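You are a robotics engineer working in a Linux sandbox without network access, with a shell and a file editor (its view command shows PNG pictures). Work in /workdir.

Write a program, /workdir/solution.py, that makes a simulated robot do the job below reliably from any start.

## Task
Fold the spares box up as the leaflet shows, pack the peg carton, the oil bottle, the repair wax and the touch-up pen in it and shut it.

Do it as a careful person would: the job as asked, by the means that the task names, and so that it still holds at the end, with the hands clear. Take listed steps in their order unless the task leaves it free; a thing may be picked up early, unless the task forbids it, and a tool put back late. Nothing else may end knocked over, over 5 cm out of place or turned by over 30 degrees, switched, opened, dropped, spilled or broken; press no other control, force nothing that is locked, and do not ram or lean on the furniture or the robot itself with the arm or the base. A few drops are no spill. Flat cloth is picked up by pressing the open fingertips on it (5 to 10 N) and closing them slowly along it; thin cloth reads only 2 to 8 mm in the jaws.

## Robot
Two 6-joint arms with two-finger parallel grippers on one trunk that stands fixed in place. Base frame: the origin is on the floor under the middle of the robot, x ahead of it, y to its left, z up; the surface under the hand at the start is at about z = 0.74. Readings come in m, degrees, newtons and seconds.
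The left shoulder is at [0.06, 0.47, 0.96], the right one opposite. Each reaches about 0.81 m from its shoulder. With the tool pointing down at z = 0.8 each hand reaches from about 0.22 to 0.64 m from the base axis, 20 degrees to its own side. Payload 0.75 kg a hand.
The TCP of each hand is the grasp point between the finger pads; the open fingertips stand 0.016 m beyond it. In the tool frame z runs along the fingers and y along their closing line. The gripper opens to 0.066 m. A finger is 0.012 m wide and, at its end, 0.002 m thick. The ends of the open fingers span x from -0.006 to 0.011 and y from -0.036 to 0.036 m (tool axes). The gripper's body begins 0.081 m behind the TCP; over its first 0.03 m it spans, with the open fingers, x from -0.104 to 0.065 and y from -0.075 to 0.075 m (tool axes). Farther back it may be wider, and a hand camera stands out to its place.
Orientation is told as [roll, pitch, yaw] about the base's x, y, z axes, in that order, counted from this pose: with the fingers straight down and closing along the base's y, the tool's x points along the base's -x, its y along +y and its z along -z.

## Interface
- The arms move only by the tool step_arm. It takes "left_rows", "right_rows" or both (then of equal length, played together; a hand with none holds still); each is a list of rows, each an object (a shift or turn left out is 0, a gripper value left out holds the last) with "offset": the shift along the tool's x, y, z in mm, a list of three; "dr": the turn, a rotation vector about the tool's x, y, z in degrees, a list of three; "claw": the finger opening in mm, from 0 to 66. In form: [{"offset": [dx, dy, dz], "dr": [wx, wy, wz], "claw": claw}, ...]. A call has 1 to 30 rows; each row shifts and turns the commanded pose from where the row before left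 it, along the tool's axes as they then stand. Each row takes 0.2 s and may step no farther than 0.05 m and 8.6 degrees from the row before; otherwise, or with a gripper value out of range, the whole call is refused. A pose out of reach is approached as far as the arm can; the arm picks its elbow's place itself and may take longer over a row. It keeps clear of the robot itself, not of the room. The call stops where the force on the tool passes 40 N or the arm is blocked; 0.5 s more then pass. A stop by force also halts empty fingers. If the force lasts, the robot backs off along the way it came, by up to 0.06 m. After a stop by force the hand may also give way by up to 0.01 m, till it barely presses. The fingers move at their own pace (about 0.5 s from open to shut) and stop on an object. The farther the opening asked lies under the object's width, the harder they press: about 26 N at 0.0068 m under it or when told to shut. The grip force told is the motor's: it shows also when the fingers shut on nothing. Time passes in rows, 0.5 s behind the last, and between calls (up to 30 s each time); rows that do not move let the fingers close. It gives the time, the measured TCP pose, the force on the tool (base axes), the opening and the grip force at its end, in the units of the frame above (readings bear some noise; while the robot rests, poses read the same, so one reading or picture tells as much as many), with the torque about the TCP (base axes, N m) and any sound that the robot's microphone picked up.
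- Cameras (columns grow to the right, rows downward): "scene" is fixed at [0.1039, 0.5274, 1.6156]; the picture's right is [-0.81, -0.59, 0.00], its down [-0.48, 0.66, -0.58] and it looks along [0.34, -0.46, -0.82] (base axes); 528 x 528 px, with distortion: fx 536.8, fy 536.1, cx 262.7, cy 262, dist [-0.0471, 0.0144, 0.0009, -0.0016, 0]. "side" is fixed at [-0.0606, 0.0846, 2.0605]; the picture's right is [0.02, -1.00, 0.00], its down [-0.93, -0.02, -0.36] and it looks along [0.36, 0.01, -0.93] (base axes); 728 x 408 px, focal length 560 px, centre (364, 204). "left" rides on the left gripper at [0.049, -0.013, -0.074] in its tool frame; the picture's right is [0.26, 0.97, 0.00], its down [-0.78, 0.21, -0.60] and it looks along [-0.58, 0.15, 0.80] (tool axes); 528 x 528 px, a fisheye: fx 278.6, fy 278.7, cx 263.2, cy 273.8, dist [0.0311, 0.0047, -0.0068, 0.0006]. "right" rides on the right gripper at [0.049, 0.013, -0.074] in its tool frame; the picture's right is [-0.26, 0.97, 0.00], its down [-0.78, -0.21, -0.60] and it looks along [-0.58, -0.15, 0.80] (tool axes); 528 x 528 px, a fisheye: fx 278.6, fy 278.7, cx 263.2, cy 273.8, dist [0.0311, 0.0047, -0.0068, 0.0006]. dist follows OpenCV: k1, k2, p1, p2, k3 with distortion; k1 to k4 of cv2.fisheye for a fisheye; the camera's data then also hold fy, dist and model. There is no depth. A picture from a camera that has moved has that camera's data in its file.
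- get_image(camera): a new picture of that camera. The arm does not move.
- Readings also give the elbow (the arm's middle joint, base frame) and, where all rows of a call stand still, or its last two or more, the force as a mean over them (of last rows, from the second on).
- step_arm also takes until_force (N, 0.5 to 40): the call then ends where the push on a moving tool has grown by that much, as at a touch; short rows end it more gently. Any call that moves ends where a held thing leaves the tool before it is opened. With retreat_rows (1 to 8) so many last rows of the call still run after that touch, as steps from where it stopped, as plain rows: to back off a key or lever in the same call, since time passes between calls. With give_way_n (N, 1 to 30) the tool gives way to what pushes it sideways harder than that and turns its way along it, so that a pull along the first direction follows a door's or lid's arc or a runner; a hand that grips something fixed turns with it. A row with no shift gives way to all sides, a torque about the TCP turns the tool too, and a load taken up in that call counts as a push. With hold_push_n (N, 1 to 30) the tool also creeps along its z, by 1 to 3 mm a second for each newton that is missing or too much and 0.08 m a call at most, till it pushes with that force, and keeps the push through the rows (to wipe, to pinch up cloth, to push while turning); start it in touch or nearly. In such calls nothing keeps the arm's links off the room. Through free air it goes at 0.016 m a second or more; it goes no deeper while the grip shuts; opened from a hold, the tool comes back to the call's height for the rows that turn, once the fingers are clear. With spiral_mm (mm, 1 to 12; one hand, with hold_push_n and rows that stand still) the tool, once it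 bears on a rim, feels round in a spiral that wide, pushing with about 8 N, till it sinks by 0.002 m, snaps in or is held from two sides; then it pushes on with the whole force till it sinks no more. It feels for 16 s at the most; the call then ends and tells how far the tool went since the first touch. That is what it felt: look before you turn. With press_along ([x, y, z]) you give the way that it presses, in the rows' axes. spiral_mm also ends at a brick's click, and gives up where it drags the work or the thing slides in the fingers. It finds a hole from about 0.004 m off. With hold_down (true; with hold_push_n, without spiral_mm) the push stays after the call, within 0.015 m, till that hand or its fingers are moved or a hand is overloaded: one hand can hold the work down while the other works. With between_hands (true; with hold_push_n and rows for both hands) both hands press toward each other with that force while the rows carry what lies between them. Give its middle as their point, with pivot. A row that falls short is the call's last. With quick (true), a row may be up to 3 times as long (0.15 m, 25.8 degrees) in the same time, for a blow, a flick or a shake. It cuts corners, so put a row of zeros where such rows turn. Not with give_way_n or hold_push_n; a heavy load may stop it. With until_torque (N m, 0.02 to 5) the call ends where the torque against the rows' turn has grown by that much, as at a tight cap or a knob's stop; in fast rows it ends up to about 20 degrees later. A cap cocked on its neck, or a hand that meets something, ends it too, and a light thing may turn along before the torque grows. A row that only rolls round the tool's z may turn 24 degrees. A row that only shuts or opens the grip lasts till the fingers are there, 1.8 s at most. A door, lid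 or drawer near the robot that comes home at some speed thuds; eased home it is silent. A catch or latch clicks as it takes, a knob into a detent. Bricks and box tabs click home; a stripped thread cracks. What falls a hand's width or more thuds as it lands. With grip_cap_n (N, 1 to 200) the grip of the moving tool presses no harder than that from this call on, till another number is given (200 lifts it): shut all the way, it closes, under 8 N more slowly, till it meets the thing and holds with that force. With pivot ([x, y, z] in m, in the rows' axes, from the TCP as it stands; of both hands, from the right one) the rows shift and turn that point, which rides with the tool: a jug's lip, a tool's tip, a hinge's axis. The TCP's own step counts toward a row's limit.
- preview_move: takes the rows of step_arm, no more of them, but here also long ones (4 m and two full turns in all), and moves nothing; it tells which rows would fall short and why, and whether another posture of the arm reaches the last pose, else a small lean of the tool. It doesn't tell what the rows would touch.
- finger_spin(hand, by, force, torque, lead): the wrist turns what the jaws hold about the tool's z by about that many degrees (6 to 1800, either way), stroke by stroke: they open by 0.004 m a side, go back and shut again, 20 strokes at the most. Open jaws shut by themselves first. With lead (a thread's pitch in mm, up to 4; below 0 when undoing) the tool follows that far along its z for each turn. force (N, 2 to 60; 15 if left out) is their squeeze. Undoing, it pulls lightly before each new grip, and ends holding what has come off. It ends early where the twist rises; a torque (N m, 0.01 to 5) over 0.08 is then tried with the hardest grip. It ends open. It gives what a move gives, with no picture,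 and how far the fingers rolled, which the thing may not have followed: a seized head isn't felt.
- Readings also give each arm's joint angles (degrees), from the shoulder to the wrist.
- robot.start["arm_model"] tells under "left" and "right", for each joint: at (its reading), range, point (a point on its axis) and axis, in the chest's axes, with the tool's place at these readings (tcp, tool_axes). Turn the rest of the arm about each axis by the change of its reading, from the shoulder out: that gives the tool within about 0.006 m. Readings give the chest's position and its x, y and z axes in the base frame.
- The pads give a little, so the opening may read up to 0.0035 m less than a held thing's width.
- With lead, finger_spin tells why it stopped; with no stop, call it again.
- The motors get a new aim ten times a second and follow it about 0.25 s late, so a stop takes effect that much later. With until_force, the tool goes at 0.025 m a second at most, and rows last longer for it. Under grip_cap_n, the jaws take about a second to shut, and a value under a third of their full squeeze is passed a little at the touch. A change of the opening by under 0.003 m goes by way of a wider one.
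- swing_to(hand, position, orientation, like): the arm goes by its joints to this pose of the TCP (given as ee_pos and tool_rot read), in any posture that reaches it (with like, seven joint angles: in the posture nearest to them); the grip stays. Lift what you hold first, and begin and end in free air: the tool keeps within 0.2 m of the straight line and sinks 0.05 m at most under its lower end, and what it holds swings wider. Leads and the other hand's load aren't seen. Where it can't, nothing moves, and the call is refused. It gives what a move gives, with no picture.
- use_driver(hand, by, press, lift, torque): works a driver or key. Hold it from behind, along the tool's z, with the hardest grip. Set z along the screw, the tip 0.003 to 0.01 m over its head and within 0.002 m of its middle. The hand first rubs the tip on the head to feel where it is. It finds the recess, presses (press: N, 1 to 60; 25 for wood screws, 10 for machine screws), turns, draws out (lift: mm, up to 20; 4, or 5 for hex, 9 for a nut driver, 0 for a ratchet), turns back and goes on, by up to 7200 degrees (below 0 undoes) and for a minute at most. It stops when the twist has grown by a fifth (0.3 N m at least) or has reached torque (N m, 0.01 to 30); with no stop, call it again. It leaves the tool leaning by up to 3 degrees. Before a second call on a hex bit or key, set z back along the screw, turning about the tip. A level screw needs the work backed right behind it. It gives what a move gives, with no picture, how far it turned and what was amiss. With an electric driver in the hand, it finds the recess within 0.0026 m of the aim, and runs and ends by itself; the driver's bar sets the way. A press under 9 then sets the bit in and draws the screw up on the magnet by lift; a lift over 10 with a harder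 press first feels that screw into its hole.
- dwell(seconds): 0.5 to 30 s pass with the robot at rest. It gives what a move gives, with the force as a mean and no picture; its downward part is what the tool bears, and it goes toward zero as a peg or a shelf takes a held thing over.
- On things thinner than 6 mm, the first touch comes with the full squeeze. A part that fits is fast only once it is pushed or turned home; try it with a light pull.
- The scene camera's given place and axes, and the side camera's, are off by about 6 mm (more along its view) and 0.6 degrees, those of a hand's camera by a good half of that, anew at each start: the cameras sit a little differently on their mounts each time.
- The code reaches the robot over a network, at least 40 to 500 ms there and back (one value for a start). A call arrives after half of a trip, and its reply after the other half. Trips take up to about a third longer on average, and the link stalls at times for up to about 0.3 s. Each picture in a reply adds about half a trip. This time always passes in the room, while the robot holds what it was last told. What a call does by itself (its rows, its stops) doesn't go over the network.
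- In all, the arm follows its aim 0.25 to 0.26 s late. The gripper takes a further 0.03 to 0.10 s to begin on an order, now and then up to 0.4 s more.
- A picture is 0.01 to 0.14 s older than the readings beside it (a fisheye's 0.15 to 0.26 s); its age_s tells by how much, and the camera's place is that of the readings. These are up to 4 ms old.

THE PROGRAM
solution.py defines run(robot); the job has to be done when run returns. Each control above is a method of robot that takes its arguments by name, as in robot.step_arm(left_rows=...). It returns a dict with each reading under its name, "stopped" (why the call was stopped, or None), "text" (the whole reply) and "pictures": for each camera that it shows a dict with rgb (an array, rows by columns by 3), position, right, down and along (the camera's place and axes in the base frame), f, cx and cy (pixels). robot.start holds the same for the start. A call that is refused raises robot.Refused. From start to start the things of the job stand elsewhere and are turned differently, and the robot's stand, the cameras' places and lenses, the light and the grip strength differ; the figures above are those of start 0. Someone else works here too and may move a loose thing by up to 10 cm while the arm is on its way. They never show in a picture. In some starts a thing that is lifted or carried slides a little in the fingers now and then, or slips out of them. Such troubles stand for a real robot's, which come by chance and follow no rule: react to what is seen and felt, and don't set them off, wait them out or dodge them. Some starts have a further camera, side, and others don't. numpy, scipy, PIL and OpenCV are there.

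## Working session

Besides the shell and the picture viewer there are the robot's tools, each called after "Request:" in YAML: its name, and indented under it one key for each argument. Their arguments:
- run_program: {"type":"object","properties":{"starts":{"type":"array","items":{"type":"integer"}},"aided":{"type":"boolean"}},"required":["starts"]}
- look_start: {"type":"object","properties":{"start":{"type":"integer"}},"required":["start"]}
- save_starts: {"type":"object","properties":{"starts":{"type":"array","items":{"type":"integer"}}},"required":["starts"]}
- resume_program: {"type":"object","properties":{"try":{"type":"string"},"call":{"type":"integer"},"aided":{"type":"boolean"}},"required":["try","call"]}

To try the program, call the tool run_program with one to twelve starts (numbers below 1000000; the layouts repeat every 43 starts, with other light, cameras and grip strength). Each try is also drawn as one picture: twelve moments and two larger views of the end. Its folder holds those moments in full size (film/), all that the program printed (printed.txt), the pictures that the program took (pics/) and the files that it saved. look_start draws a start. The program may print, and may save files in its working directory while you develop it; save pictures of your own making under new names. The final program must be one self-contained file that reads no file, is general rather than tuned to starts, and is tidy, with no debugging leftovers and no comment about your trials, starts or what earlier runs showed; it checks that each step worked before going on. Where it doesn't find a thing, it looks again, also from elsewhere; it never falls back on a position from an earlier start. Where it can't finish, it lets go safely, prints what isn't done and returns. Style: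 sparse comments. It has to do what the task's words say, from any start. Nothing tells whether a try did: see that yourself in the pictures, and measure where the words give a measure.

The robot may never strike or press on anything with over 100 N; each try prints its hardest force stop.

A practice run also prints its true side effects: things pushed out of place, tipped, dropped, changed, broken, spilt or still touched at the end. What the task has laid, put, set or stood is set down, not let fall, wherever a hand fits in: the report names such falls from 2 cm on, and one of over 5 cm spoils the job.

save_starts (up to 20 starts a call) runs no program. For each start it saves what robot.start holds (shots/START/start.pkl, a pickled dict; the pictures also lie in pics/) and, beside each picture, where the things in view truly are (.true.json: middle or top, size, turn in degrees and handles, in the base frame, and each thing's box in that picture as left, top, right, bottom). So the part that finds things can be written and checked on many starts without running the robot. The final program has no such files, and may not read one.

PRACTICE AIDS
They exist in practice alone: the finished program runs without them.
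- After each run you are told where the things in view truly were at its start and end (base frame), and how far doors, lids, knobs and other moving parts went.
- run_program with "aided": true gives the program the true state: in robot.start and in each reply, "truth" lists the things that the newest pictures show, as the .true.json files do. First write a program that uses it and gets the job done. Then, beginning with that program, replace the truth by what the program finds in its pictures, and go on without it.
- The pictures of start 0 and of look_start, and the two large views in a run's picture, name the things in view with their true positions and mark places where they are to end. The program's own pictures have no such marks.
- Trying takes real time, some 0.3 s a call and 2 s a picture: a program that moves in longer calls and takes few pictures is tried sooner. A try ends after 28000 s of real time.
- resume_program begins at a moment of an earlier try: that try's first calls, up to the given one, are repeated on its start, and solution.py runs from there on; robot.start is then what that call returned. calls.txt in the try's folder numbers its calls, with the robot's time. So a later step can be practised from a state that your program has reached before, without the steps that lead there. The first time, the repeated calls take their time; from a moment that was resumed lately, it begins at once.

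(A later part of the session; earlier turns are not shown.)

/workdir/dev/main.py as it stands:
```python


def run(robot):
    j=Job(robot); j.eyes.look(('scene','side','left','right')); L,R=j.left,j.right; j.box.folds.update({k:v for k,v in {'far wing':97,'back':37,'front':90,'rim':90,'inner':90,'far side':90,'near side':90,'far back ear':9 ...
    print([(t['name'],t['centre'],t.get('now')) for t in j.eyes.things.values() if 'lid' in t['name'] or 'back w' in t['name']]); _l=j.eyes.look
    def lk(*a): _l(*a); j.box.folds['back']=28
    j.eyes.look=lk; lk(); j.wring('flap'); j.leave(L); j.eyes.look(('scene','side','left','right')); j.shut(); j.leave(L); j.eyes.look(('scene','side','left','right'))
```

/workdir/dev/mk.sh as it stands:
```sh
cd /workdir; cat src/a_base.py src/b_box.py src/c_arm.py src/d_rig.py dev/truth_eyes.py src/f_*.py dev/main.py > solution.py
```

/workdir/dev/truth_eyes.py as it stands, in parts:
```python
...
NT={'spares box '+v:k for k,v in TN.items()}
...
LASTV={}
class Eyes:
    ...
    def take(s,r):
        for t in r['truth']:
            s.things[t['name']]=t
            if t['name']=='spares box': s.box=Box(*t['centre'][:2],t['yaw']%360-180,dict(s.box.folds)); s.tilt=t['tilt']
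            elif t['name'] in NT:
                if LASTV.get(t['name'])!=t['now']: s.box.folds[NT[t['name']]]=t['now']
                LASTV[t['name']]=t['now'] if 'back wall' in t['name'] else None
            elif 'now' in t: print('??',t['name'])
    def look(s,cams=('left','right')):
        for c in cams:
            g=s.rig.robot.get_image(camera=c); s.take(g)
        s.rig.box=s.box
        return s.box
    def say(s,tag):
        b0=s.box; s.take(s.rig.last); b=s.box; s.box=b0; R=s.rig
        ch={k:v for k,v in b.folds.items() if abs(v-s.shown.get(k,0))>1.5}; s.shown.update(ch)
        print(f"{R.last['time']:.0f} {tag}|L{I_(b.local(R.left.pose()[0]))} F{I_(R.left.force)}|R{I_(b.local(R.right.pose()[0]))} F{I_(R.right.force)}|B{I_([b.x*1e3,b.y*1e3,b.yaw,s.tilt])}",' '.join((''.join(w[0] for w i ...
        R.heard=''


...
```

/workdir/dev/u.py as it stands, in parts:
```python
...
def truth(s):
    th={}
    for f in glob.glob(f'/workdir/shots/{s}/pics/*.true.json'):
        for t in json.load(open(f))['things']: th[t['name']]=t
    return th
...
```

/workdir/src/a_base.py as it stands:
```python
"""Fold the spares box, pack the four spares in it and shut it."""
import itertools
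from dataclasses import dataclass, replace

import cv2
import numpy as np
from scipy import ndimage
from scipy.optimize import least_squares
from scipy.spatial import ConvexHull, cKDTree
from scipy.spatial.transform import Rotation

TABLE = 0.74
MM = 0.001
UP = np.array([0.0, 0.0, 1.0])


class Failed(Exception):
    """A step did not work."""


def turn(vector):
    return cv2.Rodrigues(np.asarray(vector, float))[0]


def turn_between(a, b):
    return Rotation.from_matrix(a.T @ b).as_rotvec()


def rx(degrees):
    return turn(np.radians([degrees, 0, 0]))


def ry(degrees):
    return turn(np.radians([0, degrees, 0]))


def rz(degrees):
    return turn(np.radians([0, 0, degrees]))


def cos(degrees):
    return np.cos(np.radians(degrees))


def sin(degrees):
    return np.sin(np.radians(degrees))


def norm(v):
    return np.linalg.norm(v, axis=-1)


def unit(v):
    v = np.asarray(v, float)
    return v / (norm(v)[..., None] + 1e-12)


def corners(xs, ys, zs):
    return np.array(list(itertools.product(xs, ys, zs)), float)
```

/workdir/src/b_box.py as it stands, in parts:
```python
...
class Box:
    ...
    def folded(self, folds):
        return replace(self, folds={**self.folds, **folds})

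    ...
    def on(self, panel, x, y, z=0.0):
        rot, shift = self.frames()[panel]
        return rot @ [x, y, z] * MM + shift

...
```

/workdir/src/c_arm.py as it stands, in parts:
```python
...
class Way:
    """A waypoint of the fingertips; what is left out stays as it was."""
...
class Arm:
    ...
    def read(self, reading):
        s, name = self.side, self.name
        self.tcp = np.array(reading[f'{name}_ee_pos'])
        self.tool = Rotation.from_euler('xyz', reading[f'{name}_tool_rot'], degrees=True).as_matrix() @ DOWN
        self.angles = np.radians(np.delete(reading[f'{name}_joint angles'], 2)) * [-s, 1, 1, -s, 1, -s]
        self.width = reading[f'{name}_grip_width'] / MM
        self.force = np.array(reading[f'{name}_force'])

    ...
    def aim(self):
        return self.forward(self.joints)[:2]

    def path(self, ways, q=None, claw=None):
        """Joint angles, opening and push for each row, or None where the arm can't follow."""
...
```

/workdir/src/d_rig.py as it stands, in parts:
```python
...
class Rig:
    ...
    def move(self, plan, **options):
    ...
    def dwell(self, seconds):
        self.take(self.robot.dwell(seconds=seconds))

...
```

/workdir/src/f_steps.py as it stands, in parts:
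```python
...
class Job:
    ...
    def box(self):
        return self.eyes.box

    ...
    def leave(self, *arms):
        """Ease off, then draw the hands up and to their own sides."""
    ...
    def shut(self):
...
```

```bash
cd /workdir; cat src/f_steps.py
```

```text
FRONT = ('front', 'rim', 'inner', 'near tab', 'far tab')


class Job:
    def __init__(self, robot):
        self.rig = Rig(robot)
        self.left, self.right = self.rig.arms
        self.eyes = Eyes(self.rig)
        self.move = self.rig.move

    @property
    def box(self):
        return self.eyes.box

    def hand(self, arm, lean, tilt=0, spin=0):
        """Axes of a hand that leans to its own side, tilts to the far side and closes along the box's x."""
        return self.box.axes @ ry(tilt) @ rx(-arm.side * lean) @ rz(spin - arm.side * 90) @ DOWN

    def corner(self, axes, claw=0, toward=(0, 0, 0)):
        """From the lowest corner of the fingertip that lies that way to the middle between the tips."""
        return (axes[:, 0] * np.clip(axes[2, 0] * 20, -1, 1) * 5.5
                - axes[:, 1] * np.sign(axes[:, 1] @ self.box.axes @ toward) * claw / 2) * MM

    def touch(self, axes, box, panel, x, y, force=0.0, claw=0, finger=0):
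        """A finger (or both, shut) at the outside of a panel, its tip over the given point of it."""
        rot = box.frames()[panel][0]
        points = FINGERS[FINGERS[:, 1] * finger >= 0] @ axes.T @ rot / MM + [x, y, 0]
        tip = box.on(panel, x, y, -CARD / 2 - points[inside(PANELS[panel][3], points, 1), 2].max())
        return Way(tip - axes[:, 1] * finger * claw / 2 * MM, axes, claw, rot[:, 2] * force)

    def holds(self, arm, spots, force=15, leans=(36, 43, 28, 50), spins=(0,)):
        plans = []
        for (x, y), spin, lean, tilt in itertools.product(spots, spins, leans, (0, -10, -20, 10, -30)):
            axes = self.hand(arm, lean, tilt, spin)
            spot = self.box.at(x, y, CARD) + self.corner(axes)
            plans.append([Way(spot + 0.03 * UP, axes, 0), Way(spot, pace=8), Way(push=-force * UP, rows=2)])
        return plans

    def clear_of(self, holds):
        return self.box.raised(*FRONT)

    def press(self, arm, plans, *others):
        self.move({arm: self.rig.begin(arm, plans, self.clear_of(plans), *others)})
        self.eyes.look()

    def work(self, arm, plans, holds):
        """Hold the card down with the other hand, where it leaves room, and bring this one to its work."""
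        rig, holder = self.rig, self.rig.other(arm)
        if not holder.push.any() or all(room < 0 for room, _, _ in rig.options(arm, plans(), rig.swept(holder))):
            best = (-1, None)
            for own, _, steps in itertools.islice(rig.options(arm, plans()), 6):
                swept = rig.swept(arm, steps)
                for room, _, _ in rig.options(holder, holds, swept, self.clear_of(holds)):
                    best = max(best, (min(own, room), swept), key=lambda option: option[0])
                    if room > min(own, 0.005):
                        break
                if best[0] > 0.005:
                    break
            if best[1] is None:
                raise Failed('the hands have no room side by side')
            self.leave(*rig.arms)
            self.press(holder, holds, best[1])
        return rig.begin(arm, list(plans()))

    def leave(self, *arms):
        """Ease off, then draw the hands up and to their own sides."""
        plan = {}
        for arm in arms:
            tip = arm.pose()[0]
            arm.trim = np.zeros(6)
            above = np.array([tip[0], tip[1], max(tip[2] + 0.02, TABLE + 0.075)])
            aside = arm.side * max(arm.side * (tip[1] - self.box.y), 0.11) + self.box.y
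            let_go = [Way(claw=min(arm.width + 20, OPEN), rows=3)] if arm.width > arm.claw + 1.2 else []
            plan[arm] = [Way(tip, rows=2), *let_go, Way(tip + 0.02 * UP, pace=10), Way(above),
                         Way(np.array([np.clip(tip[0], 0.28, 0.44), aside, max(above[2], CRUISE - 0.03)]))]
        self.move(plan)

    def park(self, arm):
        spot = np.array([0.36, self.box.y + 0.25 * arm.side, CRUISE + 0.03])
        self.rig.begin(arm, [[Way(spot, self.hand(arm, 10, 0, spin))] for spin in (90 * arm.side, 0)])

    def swing(self, axes, claw, pivot, out, radius, angle, inward=0.0, onward=0.0):
        """A fingertip at a panel that stands at that angle about a crease, pushing toward and round it."""
        radial, tangent = np.array(out) * cos(angle) + UP * sin(angle), UP * cos(angle) - np.array(out) * sin(angle)
        return Way(self.box.at(*(pivot + radial * radius)) + self.corner(axes, claw, out), axes, claw,
                   self.box.axes @ (onward * tangent - inward * radial), pace=10)

    def fold_side(self, s):
        R, L = self.right, self.left

        def plans():
            rest = self.box.folds[f'{SIDE[s]} side']
            first = max(rest - 18, 0)
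            for scoop, lean in itertools.product((14, 8, 4, 0, -5) if rest > 18 else (14, 8, 4), (28, 20, 36, 12, 44)):
                at = lambda *a: self.swing(self.hand(R, lean, s * scoop), OPEN, np.array([s * HALF_X, -8, 0]), (s, 0, 0), *a)
                outside = at(WALL * cos(rest) + 9, first)
                yield [replace(outside, at=outside.at + 0.035 * UP), replace(outside, pace=6),
                       replace(at(44, first, 3), rows=3),
                       *[at(np.interp(angle, (0, 45), (43, 35)), angle, np.interp(angle, (20, 60), (3, 0)),
                            np.interp(angle, (0, 30, 120, 140), (2, 5, 7, 9)))
                         for angle in np.linspace(first + 7, 141, 19)],
                       replace(at(38, 100), rows=3), at(40, 70), at(45, 50), Way(at(45, 50).at + 0.05 * UP)]
        ways = self.work(R, plans, self.holds(L, [(0, 30), (-20, 45)]))
        self.move({R: ways[:-4]})
        self.rig.dwell(15)
        self.eyes.say('over')
        self.move({R: ways[-4:]})
        self.eyes.look()
        self.eyes.say('side')

    def fold_ear(self, s, end):
        """Start low and far out on the ear, so that it gives way before its side wall does."""
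        arm = self.left if end > 0 else self.right
        side, name = f'{SIDE[s]} side', f"{SIDE[s]} {'front' if end > 0 else 'back'} ear"

        def plans():
            first = self.box.folds.get(name, 0) - 16
            for (scoop, late), lean in itertools.product(((8, 8), (3, 3), (2, -8)), (25, 18, 32, 10, 40, 47)):
                def at(angle, force=0.0):
                    box = self.box.folded({name: angle, side: np.interp(angle, (0, 30), (self.box.folds[side], 90))})
                    return self.touch(self.hand(arm, lean, s * np.interp(angle, (30, 110), (scoop, late))), box, name,
                                      s * np.interp(angle, (40, 100), (106, 114)),
                                      end * np.interp(angle, (30, 110), (117, 111)), force, 30, s * arm.side)
                outside = at(first)
                yield [replace(outside, at=outside.at + 0.05 * UP), replace(outside, pace=12),
                       *[at(angle, np.interp(angle, (-20, 10, 130), (0, 2, 4)))
                         for angle in np.linspace(first + 8, 138, 17)],
                       replace(at(100), rows=2), at(75), at(58), Way(at(58).at + 0.06 * UP)]
        spots = [(0, -30 * end), (-20, -45 * end)]
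        ways = self.work(arm, plans, self.holds(self.rig.other(arm), spots, 18, spins=(0, 90, -90)))
        self.move({arm: ways[:-4]})
        self.rig.dwell(4)
        self.eyes.say('over')
        self.move({arm: ways[-4:]})
        self.eyes.look()
        self.eyes.say('ear')

    def pinching(self, box, name, axes, spot, top, force):
        """Push a panel on over with one finger and pinch it toward its neighbour, which the other finger backs."""
        parent, crease = PANELS[name][:2]
        normal = box.frames()[parent][0][:, 2]
        first = box.folds[name] - 18

        def at(angle, pushing=False):
            way = self.touch(axes, box.folded({name: angle}), name, *spot,
                             pushing * np.interp(angle, (first + 8, 120, 150), (0, force, force + 3)),
                             0, np.sign(axes[:, 1] @ normal))
            claw = (way.at - box.on(parent, *crease)) @ normal / MM + CARD / 2 + np.interp(angle, (80, 120, 140), (32, 18, 0))
            return replace(way, at=way.at - normal * claw / 2 * MM, claw=min(claw, OPEN),
                           push=way.push - normal * (way.push @ normal) * (90 < angle < 135))
        start, end = at(first), at(70)
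        return [replace(start, at=start.at - 0.045 * axes[:, 2]), replace(start, pace=12),
                *[at(angle, True) for angle in np.linspace(first + 8, top, 14)],
                replace(at(125), rows=3), replace(at(100), rows=2), end, Way(end.at - 0.05 * axes[:, 2])]

    def pinch_ear(self, s, end):
        arm = self.left if end > 0 else self.right
        name = f"{SIDE[s]} {'front' if end > 0 else 'back'} ear"

        def plans():
            for lean, tilt in itertools.product((25, 18, 32, 10, 40, 47), (0, -5)):
                yield self.pinching(self.box.folded({f'{SIDE[s]} side': 90}), name, self.hand(arm, lean, tilt),
                                    (s * 110, end * 114), 156, 4)
        spots = [(0, -30 * end), (-20, -45 * end)]
        self.crease(arm, self.work(arm, plans, self.holds(self.rig.other(arm), spots, 18, spins=(0, 90, -90))), 4)

    def crease(self, arm, ways, seconds):
        self.move({arm: ways[:-4]})
        self.rig.dwell(seconds)
        self.eyes.say(f'over {arm.claw:.1f} {arm.width:.1f}')
        self.move({arm: ways[-4:]})
        self.eyes.look()
        self.eyes.say('creased')

    def shift(self, s, x, y, yaw):
        """Take the tray by a side wall, which also sets that wall upright, and slide it to the given place."""
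        R, plans, goal = self.right, [], Box(x, y, yaw, {})
        self.leave(*self.rig.arms)
        spot, end = self.box.on(f'{SIDE[s]} side', s * 116, -10), goal.at(s * HALF_X, -10, 26)
        for lean in (15, 25, 5, 35):
            axes = self.hand(R, lean, -4 * s)
            plans.append([Way(spot + 0.045 * UP, axes, 40), Way(spot, pace=12), Way(claw=0, rows=5),
                          Way(end, rz(yaw - self.box.yaw) @ axes, rows=3, pace=12), Way(rows=2), Way(claw=40, rows=3),
                          Way(end + 0.06 * UP)])
        self.move({R: self.rig.begin(R, plans)})
        self.eyes.look()
        self.eyes.say('shift')

    def ease_front(self):
        """Hold the front wall flat and tip the tray up by a side wall, so that the front crease takes a set."""
        L, R, pivot = self.left, self.right, np.array([0, HALF_Y, 0])

        def plans():
            grip, loose = np.array([HALF_X + 1, -12, 29]), self.box.on('far side', 119, -12)
            for lean, tilt in itertools.product((38, 30, 22), (-4, -8)):
                def at(angle, force):
                    return Way(self.box.at(*(pivot + rx(-angle) @ (grip - pivot))), self.hand(R, lean - angle, tilt), 0,
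                               self.box.axes @ rx(-angle) @ UP * force, pace=10)
                yield [Way(loose + 0.04 * UP, self.hand(R, lean, tilt), 44), Way(loose, pace=12), replace(at(0, 0), rows=5),
                       *[at(angle, min(angle / 4, 3.5)) for angle in range(3, 40, 6)], replace(at(42, 3.5), rows=10),
                       *[at(angle, 0) for angle in (30, 20, 10, 2)], Way(loose, claw=44, rows=3)]
        self.move({R: self.work(R, plans, self.holds(L, [(0, 108)]))})
        self.leave(L, R)
        self.eyes.look()
        self.eyes.say('eased')

    def roll_front(self):
        """Raise the front wall, roll its top over with one finger and squeeze the tabs home."""
        L, R = self.left, self.right

        def plans():
            edge = self.box.local(self.box.on('inner', 0, 176, -1.5))
            # y and z of the inner fingertip, opening, lean, push along y and z
            stages = [(edge[1] + 14, edge[2] + 25, 0, 30, 0, 0), (edge[1] + 12, max(edge[2] - 16, 4), 0, 30, 0, 0),
                      (edge[1] - 6, max(edge[2] - 12, 7), 0, 30, -2, 0), (158, 32, 0, 30, -2, 1), (135, 60, 0, 28, -3, 1.5),
                      (105, 78, 20, 22, -3, 1), (80, 84, 46, 14, -3.5, 0), (62, 82, 46, 10, -4.5, -2.5),
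                      (50, 74, 46, 8, -4, -5), (43, 62, 46, 6, -2, -8), (42, 50, 46, 4, -1, -11), (45, 38, 44, 3, 0, -12),
                      (50, 27, 30, 2, 0, -11), (54, 18, 25, 1, 0, -10), (56, 11, 23, 0, 0, -7), (74, 11, 0, 0, 0, -6)]
            for tilt, spin in itertools.product((-20, -28, -12, -34), (-90, 90)):
                ways = []
                for y, z, claw, lean, *push in stages:
                    axes = self.hand(L, lean, tilt, spin)
                    ways.append(Way(self.box.at(-8, y, z) + self.corner(axes, claw, (0, -1, 0)), axes, claw,
                                    self.box.axes @ [0, *push], rows=3, pace=10))
                yield ways
        ways = self.work(L, plans, self.holds(R, [(0, -25), (15, -30)], spins=(-90, 90, 0)))
        self.move({L: ways[:-3]})
        for way in ways[-3:]:
            self.move({L: [way]})
            self.eyes.say(f'roll {L.width:.1f}')
        for force in (4, 6, 8, 8, 8, 8):
            if L.width < 11.5:
                break
            self.move({L: [Way(push=self.box.axes @ [0, side * force, -5], rows=3) for side in (-1, 1, 1, 0)]})
            self.eyes.say(f'rock {L.width:.1f}')
        self.leave(L, R)

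    def raise_back(self):
        """Tip the tray up by its front wall while the table keeps the back wall flat."""
        R, plans = self.right, []
        self.leave(*self.rig.arms)
        self.park(self.left)
        pivot, grip = np.array([0, -HALF_Y, 2]), np.array([0, HALF_Y - 3.3, 16])
        for tilt, spin in itertools.product((0, -10, -20), (-90, 90)):
            def at(angle, force=0.0):
                return Way(self.box.at(*(pivot + rx(angle) @ (grip - pivot))),
                           self.box.axes @ rx(angle) @ self.box.axes.T @ self.hand(R, 0, tilt, spin), 0, -force * UP, pace=15)
            down = replace(at(0), claw=40, pace=12)
            above = replace(down, at=down.at + 0.055 * UP)
            plans.append([above, down, replace(at(0), rows=5), *[at(angle, 3 + angle / 25) for angle in range(6, 97, 6)],
                          replace(at(96, 7), rows=40), *[at(angle) for angle in range(90, -1, -6)],
                          replace(down, rows=3), above])
        ways = self.rig.begin(R, plans)
        for a, b in ((0, 6), (6, 10), (10, 14), (14, 19)):
            self.move({R: ways[a:b]})
            self.eyes.take(self.rig.robot.get_image(camera='scene')); self.eyes.say(f'tipped {R.width:.1f}')
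        self.move({R: ways[19:]})
        self.eyes.look()
        self.eyes.say('back')

    def front_holds(self):
        L, plans = self.left, []
        for x, tilt, spin in itertools.product((0,), (-20, -28, -10), (90, -90)):
            axes = self.hand(L, 0, tilt, spin)
            spot = self.box.at(x, HALF_Y - 3.3, CARD) + self.corner(axes)
            plans.append([Way(spot + 0.06 * UP, axes, 36), Way(spot + 0.004 * UP, pace=12), Way(claw=16, rows=2),
                          Way(spot, push=-15 * UP, rows=2), Way(claw=0, push=-15 * UP, rows=3)])
        return plans

    def gripping(self, box, name, beyond, along, slant, flip, claw=0, back=0.0):
        """Fingertips on both faces of a wing or the flap, coming from the lid's free end at a slant."""
        _, crease, out, _ = PANELS[name]
        rot = box.frames()[name][0]
        toward, across = rot @ [-sin(slant) * (out[0] or 1), cos(slant), 0], rot[:, 2] * flip
        spot = box.on(name, crease[0] + out[0] * beyond, along if out[0] else crease[1] - beyond)
        return Way(spot - back * toward, np.stack([np.cross(across, toward), across, toward], 1), claw, pace=15)

    def approaches(self, name):
        s = PANELS[name][2][0]
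        return list(itertools.product((24, 17, 11), (s,)) if s else itertools.product((0, -15, 15), (1, -1)))

    def bend(self, name):
        def plans():
            rest, back = self.box.folds.get(name, 0), self.box.folds['back']
            for top, approach in itertools.product((140, 128, 116), self.approaches(name)):
                def at(angle, *more):
                    dip = np.interp(angle, (55, top), (0, 22)) * (name == 'flap')
                    box = self.box.folded({name: angle, 'back': back - dip})
                    return self.gripping(box, name, 11 if name == 'flap' else 22, -235, *approach, *more)
                yield [at(rest, 44, 0.04), at(rest, 44), replace(at(rest), rows=5),
                       *[at(angle) for angle in np.linspace(rest, top, 16)],
                       at(100), at(75), replace(at(75, 24), rows=3), at(75, 24, 0.04)]
        self.crease(self.right, self.work(self.right, plans, self.front_holds()), 4)

    def wring(self, name):
        """Take a standing panel between its edge and its crease, and turn it on over."""
        lead, depth = (20, 24) if name == 'flap' else (10, 12)

        def plans():
            first = self.box.folds[name] - lead
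            for slant, flip in self.approaches(name):
                def at(angle, *more):
                    way = self.gripping(self.box.folded({name: angle - 90}), name, -depth, -215, slant, flip, *more)
                    return replace(way, at=way.at + way.axes[:, 1] * flip * np.interp(angle, (60, 90), (0.012, 0.019)))
                yield [at(first, OPEN, 0.05), at(first, OPEN), replace(at(first, 28), rows=4),
                       *[at(angle, 28) for angle in np.linspace(first, 165 - lead, 15)],
                       at(130, 28), replace(at(130, OPEN), rows=3), at(110, OPEN), at(110, OPEN, 0.065)]
        ways = self.work(self.right, plans, self.front_holds())
        for part in (ways[:1], ways[1:2], ways[2:7], ways[7:11], ways[11:14]):
            self.move({self.right: part}); self.eyes.take(self.rig.robot.get_image(camera='right')); self.eyes.say(f'w {self.right.width:.1f}')
        self.crease(self.right, ways[14:], 10 if name == 'flap' else 3)

    def shut(self):
        L, R = self.left, self.right

        def plans():
            back, lid = self.box.folds['back'], self.box.folds.get('lid', 0)
            for lean, tilt in itertools.product((55, 45), (0, -12)):
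                def at(back, lid, force):
                    axes = self.hand(R, np.interp(back + lid, (70, 160), (lean + 10, lean - 20)), tilt)
                    return self.touch(axes, self.box.folded({'back': back, 'lid': lid}), 'lid', 0, -235, force)
                yield [at(back - 12, lid, 0), at(back, lid, 0.5),
                       *[at(a, b, 2) for a, b in zip(np.linspace(back, 90, 7)[1:], np.linspace(lid, 36, 7)[1:])],
                       *[at(90, angle, 3) for angle in range(42, 91, 6)], replace(at(90, 90, 10), rows=4)]
        holds = []
        for lean, tilt in itertools.product((48, 40), (0, -15)):
            axes = self.hand(L, lean, tilt)
            spot = self.box.at(0, HALF_Y - 4, WALL + 3) + self.corner(axes)
            holds.append([Way(spot + 0.03 * UP, axes, 0), Way(spot, pace=8), Way(push=-10 * UP, rows=2)])
        ways = self.work(R, plans, holds)
        self.move({R: ways[:11]})
        self.eyes.say('up')
        axes = L.aim()[1]
        finger = lambda y, z, *push: Way(self.box.at(0, y, z), axes, push=self.box.axes @ (push or (0, 0, 0)), rows=2, pace=10)
        self.move({L: [finger(80, 60), finger(90, 90)]})
        self.move({R: ways[11:12]})
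        self.eyes.look()
        self.eyes.say('ready')
        self.move({L: [finger(70, 88, 0, -2, 0), finger(62, 88, 0, -3, 0)]})
        self.eyes.say('tuck')
        for way, z in zip(ways[12:15], (75, 63, 60)):
            self.move({R: [replace(way, rows=2)], L: [finger(66, z, 0, -2, 0)]})
            self.eyes.say('down')
        self.move({L: [finger(90, 66), finger(125, 90)]})
        for way in ways[15:]:
            self.move({R: [way]})
            self.eyes.say('down')
        self.rig.dwell(20)
        self.leave(R)
        self.eyes.look()
        self.eyes.say('shut')
        self.rig.dwell(20)
        self.eyes.look()
        self.eyes.say('later')
```

```bash
cd /workdir; cat runs/043_start16/printed.txt | cut -c1-220; cat runs/043_start16/calls.txt | tail -42 | cut -c1-140; ls runs/043_start16 runs/043_start16/film; ls runs/043_start16/pics | tail -30
```

```text
[('spares box lid flap', [0.456, -0.301, 0.843], 79.7), ('spares box lid', [0.438, -0.244, 0.794], -0.7), ('spares box left lid wing', [0.517, -0.214, 0.811], 96.9), ('spares box right lid wing', [0.356, -0.265, 0.811], 
713 w 65.7|L2,72,4 F-1,1,20|R2,-220,104 F0,0,-1|B382,-65,17,0 front90 inner93 rim88 flap80 ns91 fs91 fw97 nw99 nbe92 back28 fbe92 ffe90  
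716 w 42.6|L3,73,5 F-1,4,20|R0,-218,100 F0,0,0|B382,-66,17,7 flap105 lid-39 back44  
718 w 33.3|L3,73,5 F-1,0,19|R0,-212,95 F0,1,-1|B382,-67,17,6 flap126 lid-29 back40 nfe90  
720 w 30.4|L3,73,4 F1,1,18|R0,-207,87 F-1,3,0|B382,-67,17,2 flap146 lid-11 back44  
723 w 29.8|L3,73,4 F1,0,18|R0,-211,78 F-1,2,0|B382,-67,17,2 flap164  
736 over 28.0 30.2|L3,72,4 F0,-1,18|R1,-212,74 F0,3,2|B382,-67,17,0 flap170 lid23  
740 creased|L3,72,4 F0,0,18|R-17,-256,132 F1,0,-1|B382,-67,17,0 flap102 lid0 back28  
769 up|L-1,72,55 F-1,1,13|R-2,18,101 F0,0,0|B371,-7,16,0 lid61 back91  
773 ready|L-2,90,88 F-2,1,-1|R-2,22,92 F0,-1,2|B371,-5,16,0 lid67 back28  
776 tuck|L-6,62,85 F0,0,0|R-3,22,92 F-1,-2,1|B372,-5,16,0 flap108  
778 down|L-5,67,72 F1,1,-1|R-3,25,81 F2,2,1|B372,-5,16,0 flap102 lid73  
779 down|L-5,69,58 F1,-1,-1|R-2,29,71 F-1,0,1|B373,-6,16,0 lid79 back90  
781 down|L-8,72,56 F-1,0,-2|R-3,31,59 F-1,0,1|B375,-8,16,0 lid86  
785 down|L-4,131,89 F0,0,0|R-3,32,48 F1,0,0|B375,-8,16,0 lid92 back28  
787 down|L-4,131,89 F0,0,0|R-3,31,48 F0,2,8|B375,-8,16,0 back90  
811 shut|L0,138,89 F0,0,0|R-36,-94,111 F0,0,1|B373,-16,16,0 lid57 nbe89 back28 fbe89  
833 later|L0,137,89 F0,0,1|R-35,-93,112 F0,0,0|B373,-16,16,0   
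311 725.0 s step_arm
312 735.7 s dwell
313 740.1 s step_arm
314 740.4 s get_image
315 740.8 s get_image
316 744.6 s step_arm
317 744.9 s get_image
318 745.3 s get_image
319 745.7 s get_image
320 746.1 s get_image
321 749.2 s step_arm
322 749.5 s preview_move
323 755.5 s step_arm
324 757.9 s step_arm
325 758.1 s get_image
326 758.6 s get_image
327 759.1 s preview_move
328 764.5 s step_arm
329 769.3 s step_arm
330 771.7 s step_arm
331 773.0 s step_arm
332 773.3 s get_image
333 773.8 s get_image
334 775.9 s step_arm
335 777.5 s step_arm
336 779.1 s step_arm
337 780.7 s step_arm
338 783.5 s step_arm
339 784.9 s step_arm
340 786.9 s step_arm
341 807.6 s dwell
342 811.0 s step_arm
343 811.3 s get_image
344 811.7 s get_image
345 832.6 s dwell
346 832.9 s get_image
347 833.3 s get_image
348 836.1 s step_arm
349 836.3 s get_image
350 836.8 s get_image
351 837.2 s get_image
352 837.6 s get_image
runs/043_start16:
calls.txt
film
film.png
pics
printed.txt
solution.py

runs/043_start16/film:
00_685s.png
01_690s.png
02_690s.png
03_736s.png
04_745s.png
05_745s.png
06_785s.png
07_785s.png
08_833s.png
09_836s.png
10_836s.png
11_838s.png
379_side.json
379_side.png
380_left.json
380_left.png
381_right.json
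381_right.png
386_left.json
386_left.png
387_right.json
387_right.png
393_left.json
393_left.png
394_right.json
394_right.png
405_left.json
405_left.png
406_right.json
406_right.png
409_left.json
409_left.png
410_right.json
410_right.png
412_scene.json
412_scene.png
413_side.json
413_side.png
414_left.json
414_left.png
415_right.json
415_right.png
```

```bash
cd /workdir; cat dev/u.py dev/old_first_steps.py dev/mont.py dev/ov.py; cat start0/pics/000_scene.json | head -c 600; ls start0/pics shots/0 shots/0/pics
```

```text
import json,glob,os,pickle,numpy as np,cv2
from PIL import Image
def load(s): return pickle.load(open(f'/workdir/shots/{s}/start.pkl','rb'))
def truth(s):
    th={}
    for f in glob.glob(f'/workdir/shots/{s}/pics/*.true.json'):
        for t in json.load(open(f))['things']: th[t['name']]=t
    return th
def loadpic(path):
    p=json.load(open(path.replace('.png','.json')))
    for k in ['position','right','down','along','dist']:
        if k in p: p[k]=np.array(p[k],float)
    p['rgb']=np.array(Image.open(path).convert('RGB'))
    return p
def project(p,P):
    P=np.asarray(P,float); d=P-p['position']
    x,y,z=d@p['right'],d@p['down'],d@p['along']
    m=p.get('model'); k=p.get('dist')
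    if m=='fisheye':
        r=np.hypot(x,y)+1e-12; t=np.arctan2(r,z); t2=t*t
        td=t*(1+t2*(k[0]+t2*(k[1]+t2*(k[2]+t2*k[3])))); a,b=x/r*td,y/r*td
    else:
        a,b=x/z,y/z
        if k is not None:
            r2=a*a+b*b; f=1+r2*(k[0]+r2*(k[1]+r2*k[4]))
            a,b=a*f+2*k[2]*a*b+k[3]*(r2+2*a*a),b*f+k[2]*(r2+2*b*b)+2*k[3]*a*b
    return np.stack([p['f']*a+p['cx'],p.get('fy',p['f'])*b+p['cy']],-1)
def rect(p,c,yaw,xr,yr,z,res):
    xs=np.arange(xr[0],xr[1],res); ys=np.arange(yr[0],yr[1],res)
    Y,X=np.meshgrid(ys,xs); a=np.radians(yaw)
    P=np.stack([c[0]+X*np.cos(a)-Y*np.sin(a),c[1]+X*np.sin(a)+Y*np.cos(a),np.full_like(X,z)],-1)
    uv=project(p,P).astype(np.float32)
    return cv2.remap(p['rgb'],uv[...,0],uv[...,1],cv2.INTER_CUBIC)
    def drag(self, spots, goal):
        """Press on the flat card and slide it to the goal; it takes two hands to turn it."""
        start = self.box
        for arm, y in spots.items():
            self.hold(arm, 0, y, leans=(30, 40, 20) if arm is self.left else (0, 10, -10, 20), tilts=(0, -15), force=7)
        plan = {}
        for arm in spots:
            tip = start.local(arm.aim()[0])
            line = [Box(*(np.array([start.x, start.y, start.yaw]) * (1 - t) + np.array(goal) * t), {}).at(*tip)
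                    for t in np.linspace(0, 1, 13)]
            plan[arm] = [Way(b, push=4 * unit(b - a) - 7 * UP)
                         for a, b in zip(line, line[1:])]
        self.move(plan)
        self.eyes.say('drag')
        for _ in range(3):
            if max(norm((arm.aim()[0] - arm.pose()[0])[:2]) for arm in spots) < 0.006:
                break
            for arm in spots:
                self.rig.correct(arm, np.eye(3)[:2], 2)
            self.move({arm: [Way(push=arm.push)] for arm in spots})
            self.eyes.say('drag')
        self.leave(*spots)
        self.eyes.look()

    def square_up(self, goal):
        for _ in range(6):
            box = self.box
            if abs(box.yaw - goal[2]) > 5 and box.y < goal[1] + 0.02:
                self.drag({self.left: 145, self.right: -215}, (goal[0], box.y, goal[2]))
            elif np.hypot(box.x - goal[0], box.y - goal[1]) > 0.01:
                self.drag({self.right: -50}, (goal[0], goal[1], box.yaw))
            else:
                return

    def raise_edge(self, arm, hands, pivot, out, reach, tops, force):
        """Push a fingertip against the card's edge and swing it up, each time from deeper under it."""
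        holder, plans = self.rig.other(arm), []
        for axes in hands:
            at = lambda *a: self.swing(axes, OPEN, np.array([*pivot, -1]), out, *a)
            outside = at(reach + 7, 0)
            ways = [replace(outside, at=outside.at + 0.03 * UP)]
            for top in tops:
                ways += [replace(outside, pace=6), replace(at(reach, 0, force), rows=5),
                         replace(at(reach, 0, force), rows=2),
                         *[at(reach, angle, force, 280 / reach) for angle in (1, 2, *range(4, top + 1, 4))],
                         *[replace(at(reach, angle, force * 0.6), pace=20) for angle in range(top - 8, 7, -8)],
                         replace(at(reach + 8, 6), rows=3)]
            plans.append(ways)
        ways = plans[self.rig.begin(arm, plans)]
        self.move({arm: ways[1:6+tops[0]//4], holder: [Way(push=holder.push, rows=5),
                                           Way(push=holder.push + self.box.axes @ out * force / 2, rows=5)]})
        self.eyes.say('up')
        self.move({arm: ways[6+tops[0]//4:]})
        self.leave(arm)

    def tilt_blank(self, arm, s):
        """Hold one side wall flat and raise the opposite edge, so that the crease between takes a set."""
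        holder = self.rig.other(arm)
        self.hold(holder, -s * 112, 0, tilts=(-10 * s, -20 * s, 0))
        self.eyes.look()
        hands = [self.hand(arm, lean, s * scoop) for scoop in (8, 5) for lean in (28, 20, 36, 12, 44)]
        flat = self.box.folds.get(f'{SIDE[s]} side', 0) < 5
        self.raise_edge(arm, hands, (-s * HALF_X, 0), (s, 0, 0), 2 * HALF_X + WALL, (24, 40)[not flat:], 7 if flat else 4)
        self.leave(holder)
        self.eyes.look()
        self.eyes.say('tilted')

import sys
from PIL import Image, ImageDraw
out,cols,size=sys.argv[1],int(sys.argv[2]),int(sys.argv[3]); fs=sys.argv[4:]
ims=[Image.open(f).convert('RGB') for f in fs]
h=max(int(i.height*size/i.width) for i in ims)
W=Image.new('RGB',(cols*size,((len(fs)+cols-1)//cols)*h))
for k,(i,f) in enumerate(zip(ims,fs)):
    i=i.resize((size,int(i.height*size/i.width)),Image.LANCZOS); ImageDraw.Draw(i).text((3,3),f.split('/')[-1],fill=(255,255,0))
    W.paste(i,((k%cols)*size,(k//cols)*h))
W.save(out)
import sys; sys.path.insert(0,'/workdir/dev')
from sim import G,u,np,cv2
def overlay(path,box):
    p=u.loadpic(path); im=p['rgb'].copy()
    for k,(R,t) in box.frames().items():
        if not k: continue
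        o=np.array(G.PANELS[k][3],float); P=np.vstack([np.linspace(a,b,12) for a,b in zip(o,np.roll(o,-1,0))]); P=np.c_[P,0*P[:,0]]*1e-3@R.T+t
        cv2.polylines(im,[u.project(p,P).round().astype(np.int32)],True,(0,255,255),1)
    return im
{"position": [0.1039, 0.5274, 1.6156], "right": [-0.8071, -0.5905, 0.0], "down": [-0.4827, 0.6597, -0.5761], "along": [0.3401, -0.4649, -0.8174], "f": 536.8, "cx": 262.7, "cy": 262.0, "fy": 536.1, "dist": [-0.0471, 0.0144, 0.0009, -0.0016, 0], "model": "radial", "age_s": 0.115}shots/0:
pics
start.pkl

shots/0/pics:
000_left.json
000_left.png
000_left.true.json
000_right.json
000_right.png
000_right.true.json
000_scene.json
000_scene.png
000_scene.true.json
000_side.json
000_side.png
000_side.true.json

start0/pics:
000_left.json
000_left.png
000_right.json
000_right.png
000_scene.json
000_scene.png
000_side.json
000_side.png
```

```bash
cd /workdir; ls runs/043_start16/pics | grep png | tr '\n' ' '; ls v | head -50; ls pics; python3 dev/mont.py v/a.png 3 520 runs/043_start16/film/06_785s.png runs/043_start16/film/07_785s.png runs/043_start16/film/08_833s.png runs/043_start16/pics/405_left.png runs/043_start16/pics/406_right.png runs/043_start16/pics/393_left.png
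```

```text
343_right.png 346_scene.png 347_side.png 348_left.png 349_right.png 350_left.png 351_right.png 356_left.png 357_right.png 362_right.png 364_right.png 366_right.png 368_right.png 370_right.png 375_left.png 376_right.png 378_scene.png 379_side.png 380_left.png 381_right.png 386_left.png 387_right.png 393_left.png 394_right.png 405_left.png 406_right.png 409_left.png 410_right.png 412_scene.png 413_side.png 414_left.png 415_right.png a.png
b.png
s0.png
tmpl.png
```

View /workdir/v/a.png

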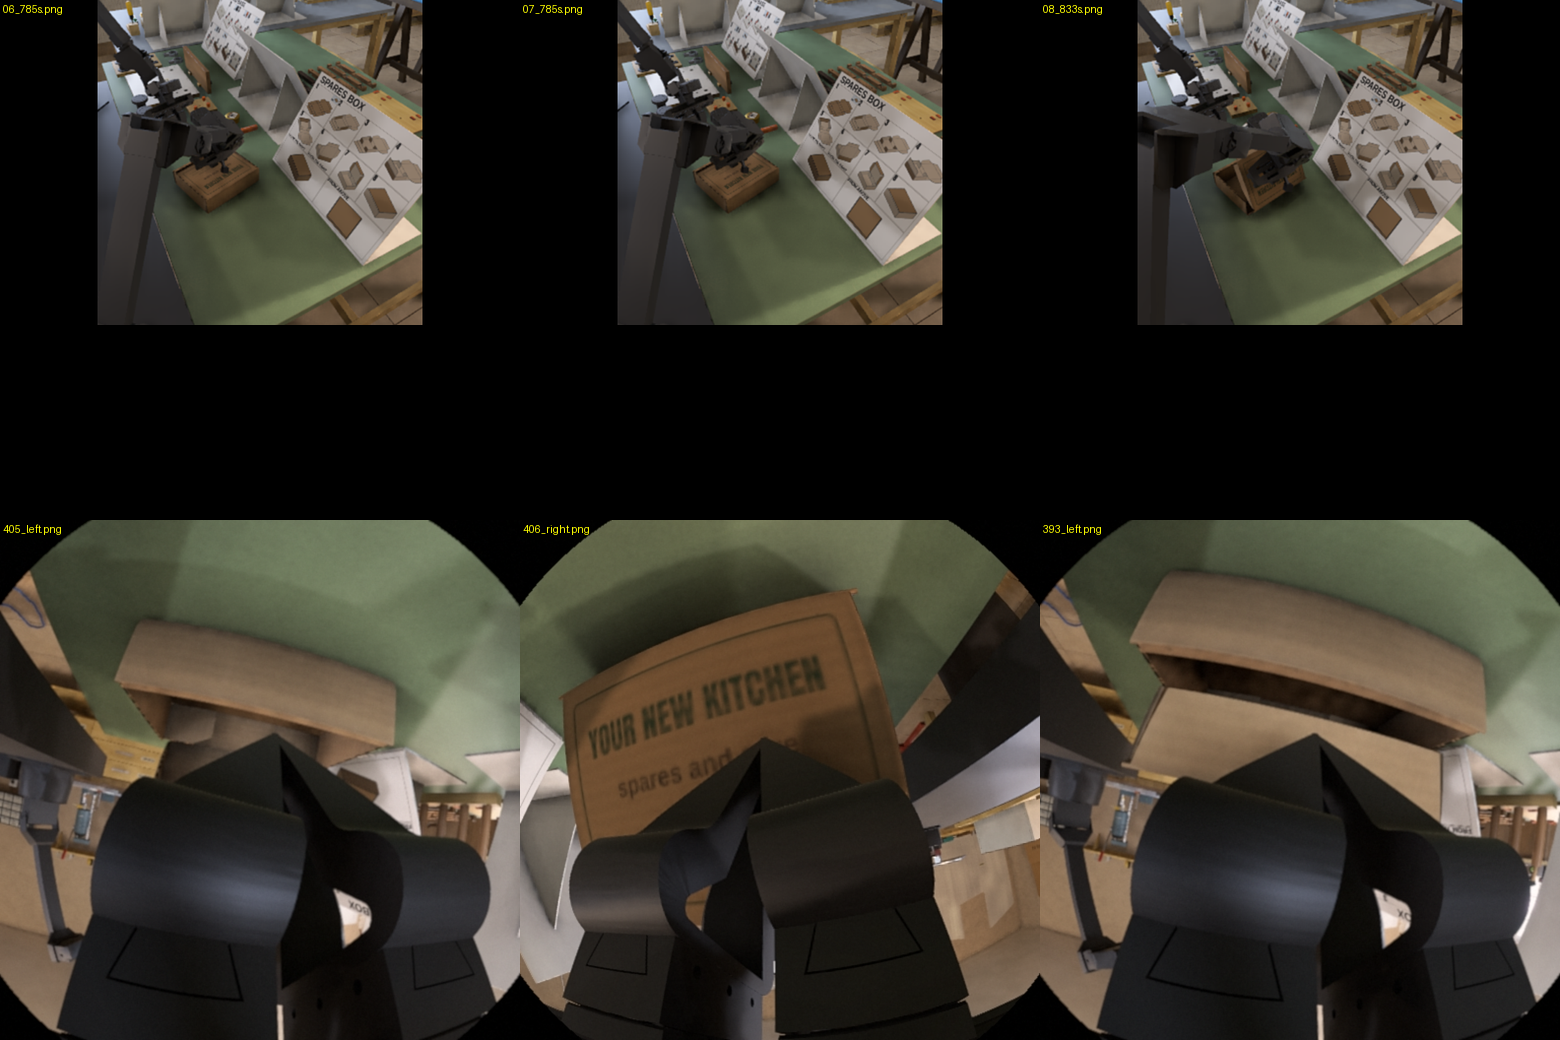

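```bash
cd /workdir; python3 - <<'E'
import sys; sys.path.insert(0,'dev')
import u,json,glob
t=u.truth(16)
for k,v in t.items():
    if 'box' in k or 'leaf' in k: print(json.dumps(v)[:420])
E
grep -l . runs/00*/printed.txt; ls runs/002_start0/pics runs/003*/pics | head -60
```

```text
{"name": "spares box", "centre": [0.39, -0.015, 0.741], "size": [0.183, 0.153, 0.003], "yaw": 166.0, "tilt": 0, "foot_top_z": [0.74, 0.743], "box": [1, 24, 128, 201]}
{"name": "spares box inside", "top": [0.39, -0.017, 0.743], "size": [0.156, 0.116], "yaw": 166.0}
{"name": "spares box right back ear", "centre": [0.254, -0.084, 0.741], "handles": [[0.253, -0.105, 0.741]], "moves": "turns", "axis": [-0.97, 0.24, 0.0], "pivot": [0.259, -0.058, 0.741], "now": 0.0, "shut_open": [90.0, 0.0], "box": [11, 13, 62, 67]}
{"name": "spares box right side", "centre": [0.278, 0.013, 0.741], "moves": "turns", "axis": [0.24, 0.97, 0.0], "pivot": [0.301, 0.007, 0.741], "now": 0.0, "shut_open": [90.0, 0.0], "box": [21, -3, 140, 104]}
runs/002_start0/printed.txt
runs/004_start16/printed.txt
runs/005_start16/printed.txt
runs/006_start0/printed.txt
runs/007_start0/printed.txt
runs/008_start0/printed.txt
runs/009_start0/printed.txt
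runs/002_start0/pics:
000_left.json
000_left.png
000_right.json
000_right.png
000_scene.json
000_scene.png
000_side.json
000_side.png
029_right.json
029_right.png
032_left.json
032_left.png
033_scene.json
033_scene.png
035_left.json
035_left.png
037_left.json
037_left.png
038_right.json
038_right.png
040_scene.json
040_scene.png

runs/003_start0/pics:
000_left.json
000_left.png
000_right.json
000_right.png
000_scene.json
000_scene.png
000_side.json
000_side.png
004_right.json
004_right.png
008_right.json
008_right.png
012_right.json
012_right.png
016_right.json
016_right.png
019_right.json
019_right.png
023_right.json
023_right.png
027_right.json
027_right.png
030_right.json
030_right.png
034_right.json
034_right.png
038_right.json
038_right.png
041_right.json
041_right.png
045_right.json
045_right.png
049_right.json
049_right.png
052_right.json
```

```bash
cd /workdir; python3 - <<'E'
s=open('dev/truth_eyes.py').read()
s=s.replace("""                if LASTV.get(t['name'])!=t['now']: s.box.folds[NT[t['name']]]=t['now']
                LASTV[t['name']]=t['now'] if 'back wall' in t['name'] else None
            elif 'now' in t: print('??',t['name'])
""","""                s.box.folds[NT[t['name']]]=t['now']
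            elif 'now' in t: print('??',t['name'])
        names=[t['name'] for t in r['truth']]
        if 'spares box lid' in names and 'spares box back wall' not in names:
            c=np.array(s.things['spares box lid']['centre'])
            s.box.folds['back']=min(range(-10,110),key=lambda a:norm(s.box.folded({'back':a}).on('lid',0,-196)-c))
""")
open('dev/truth_eyes.py','w').write(s)
open('dev/main.py','w').write('''

def run(robot):
    j=Job(robot); A=('scene','side','left','right'); j.eyes.look(A); L,R=j.left,j.right; j.box.folds.update({k:v for k,v in {'far wing':97,'back':37,'front':90,'rim':90,'inner':90,'far side':90,'near side':90,'far back ear':92,'near back ear':92}.items() if k not in j.box.folds}); j.box.folds.setdefault('near wing',97)
    j.eyes.say('start')
    j.shut(); j.leave(L); j.eyes.look(A)
''')
E
sh dev/mk.sh
```

```text
(no output)
```

Request:
resume_program:
  try: "041_start16"
  call: 283
  aided: true

```text
start 16: the program ran to its end; ended at 787 s after 39 calls; force stops 0; side effects: none; picture: runs/044_start16/film.png
truly, at the start (base frame, m): spares box middle [0.39, -0.015, 0.741], turned 166.0 degrees; peg carton middle [0.272, 0.236, 0.753], turned 25.0 degrees; spares box inside top [0.39, -0.017, 0.743], turned 166.0 degrees; oil bottle middle [0.418, 0.223, 0.753], turned -143.0 degrees; repair wax middle [0.542, 0.26, 0.751], turned 44.0 degrees; touch-up pen middle [0.552, 0.176, 0.748], turned 179.0 degrees; screw-in leg middle [0.35, 0.325, 0.789], turned -90.0 degrees; screw-in leg middle [0.35, 0.412, 0.789], turned -90.0 degrees; screw-in leg middle [0.26, 0.325, 0.789], turned -90.0 degrees; screw-in leg middle [0.26, 0.412, 0.789], turned -90.0 degrees; orange locking pin middle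 [0.44, 0.365, 0.759], turned -90.0 degrees; orange locking pin middle [0.44, 0.415, 0.759], turned -90.0 degrees; orange locking pin middle [0.49, 0.365, 0.759], turned -90.0 degrees; orange locking pin middle [0.49, 0.415, 0.759], turned -90.0 degrees; spares box right back ear middle [0.254, -0.084, 0.741], turned to 0.0 degrees (shut 90.0, open 0.0); spares box right side middle [0.278, 0.013, 0.741], turned to 0.0 degrees (shut 90.0, open 0.0)
truly, at the end (base frame, m): spares box middle [0.391, -0.057, 0.742], turned -163.0 degrees; peg carton middle [0.272, 0.236, 0.753], turned 25.0 degrees; spares box inside top [0.392, -0.059, 0.743], turned -163.0 degrees; oil bottle middle [0.418, 0.223, 0.753], turned -143.0 degrees; repair wax middle [0.542, 0.26, 0.751], turned 44.0 degrees; touch-up pen middle [0.552, 0.176, 0.748], turned 179.0 degrees; spares box lid middle [0.422, -0.156, 0.85], turned to 42.9 degrees (shut 90.0, open 0.0); spares box right lid wing middle [0.337, -0.164, 0.852], turned to 99.0 degrees (shut 90.0, open 0.0); spares box lid flap middle [0.416, -0.134, 0.923], turned to 81.0 degrees (shut 90.0, open 0.0); spares box wall top middle [0.369, 0.013, 0.789], turned to 95.0 degrees (shut 90.0, open 0.0); spares box front wall middle [0.368, 0.016, 0.766], turned to 89.4 degrees (shut 90.0, open 0.0); spares box inner wall middle [0.37, 0.009, 0.765], turned to 84.1 degrees (shut 90.0, open 0.0); spares box right back ear middle [0.352, -0.146, 0.765], turned to 91.1 degrees (shut 90.0, open 0.0); spares box back wall middle [0.419, -0.145, 0.76], turned to 50.0 degrees (shut 90.0, open 0.0); spares box left lid wing middle [0.498, -0.113, 0.852], turned to 96.8 degrees (shut 90.0, open 0.0); spares box left back ear middle [0.474, -0.108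, 0.765], turned to 90.4 degrees (shut 90.0, open 0.0)
truly, parts that move: spares box right back ear turns from 90 (shut) to 0 (open) degrees: 0 at the start, 0 to 92.4 on the way, 91.1 at the end; spares box right side turns from 90 (shut) to 0 (open) degrees: 0 at the start, 0 to 91.4 on the way, 91.4 at the end; spares box front wall turns from 90 (shut) to 0 (open) degrees: 90 at the start, 89.4 to 90.5 on the way, 89.4 at the end; spares box inner wall turns from 90 (shut) to 0 (open) degrees: 92.4 at the start, 84.1 to 92.4 on the way, 84.1 at the end; spares box wall top turns from 90 (shut) to 0 (open) degrees: 88.2 at the start, 87.3 to 95 on the way, 95 at the end; spares box lid flap turns from 90 (shut) to 0 (open) degrees: 79.8 at the start, 79.7 to 94.7 on the way, 81 at the end; spares box lid turns from 90 (shut) to 0 (open) degrees: -0.4 at the start, -1.2 to 75.3 on the way, 42.9 at the end; spares box left side turns from 90 (shut) to 0 (open) degrees: 91.2 at the start, 91.1 to 91.2 on the way, 91.1 at the end
690 start|L2,81,58 F0,0,0|R0,-233,148 F2,1,0|B382,-69,18,0 front89 inner92 rim88 flap80 ns91 fs91 fw97 nw99 nbe92 back27 fbe92  
718 up|L-2,73,53 F-2,3,13|R-1,18,102 F0,-1,0|B383,-71,17,0 lid61 back91 ffe90  
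722 ready|L-1,91,85 F0,-1,0|R-2,22,93 F3,1,0|B383,-69,17,0 lid67  
725 tuck|L-3,66,82 F0,1,-1|R-1,23,93 F2,0,2|B384,-71,17,0 flap95  
727 down|L-4,70,70 F1,0,-1|R-2,26,82 F-1,0,2|B385,-71,17,0 flap89 lid74  
729 down|L-3,70,66 F-4,5,2|R0,27,82 F-4,-7,11|B386,-72,17,0 inner85 rim94 lid75 back89  
730 down|L-3,70,64 F-2,6,7|R0,28,82 F-8,-13,20|B391,-70,18,0 flap92 lid73 back91  
734 down|L-12,123,88 F1,1,0|R1,28,82 F-5,-8,24|B394,-62,18,0   
736 down|L-12,123,88 F1,-1,0|R1,28,82 F-4,-6,33|B394,-62,18,0   
761 shut|L-13,117,88 F1,0,0|R-38,-117,111 F0,-1,0|B391,-57,17,0 flap81 lid43 back50 fbe90  
782 later|L-13,117,88 F-1,0,0|R-38,-116,112 F1,0,-1|B391,-57,17,0
```

```bash
cd /workdir; python3 - <<'E'
s=open('src/f_steps.py').read()
s=s.replace("[finger(70, 88, 0, -2, 0), finger(62, 88, 0, -3, 0)]","[finger(70, 82, 0, -2, 0), finger(56, 82, 0, -4, 0)]")
s=s.replace("""for way, z in zip(ways[12:15], (75, 63, 60)):
            self.move({R: [replace(way, rows=2)], L: [finger(66, z, 0, -2, 0)]})""","""for way, y, z in zip(ways[12:15], (58, 62, 68), (66, 58, 58)):
            self.move({R: [replace(way, rows=2)], L: [finger(y, z, 0, -3, 0)]})""")
s=s.replace("""        self.rig.dwell(20)
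        self.leave(R)""","""        self.rig.dwell(2)
        self.move({R: [Way(rows=4)]}); self.eyes.look(); self.eyes.say('eased')
        self.move({R: [Way(R.aim()[0] + 0.01 * UP, rows=4)]}); self.eyes.look(); self.eyes.say('eased')
        self.leave(R)""")
open('src/f_steps.py','w').write(s)
E
sh dev/mk.sh
```

```text
(no output)
```

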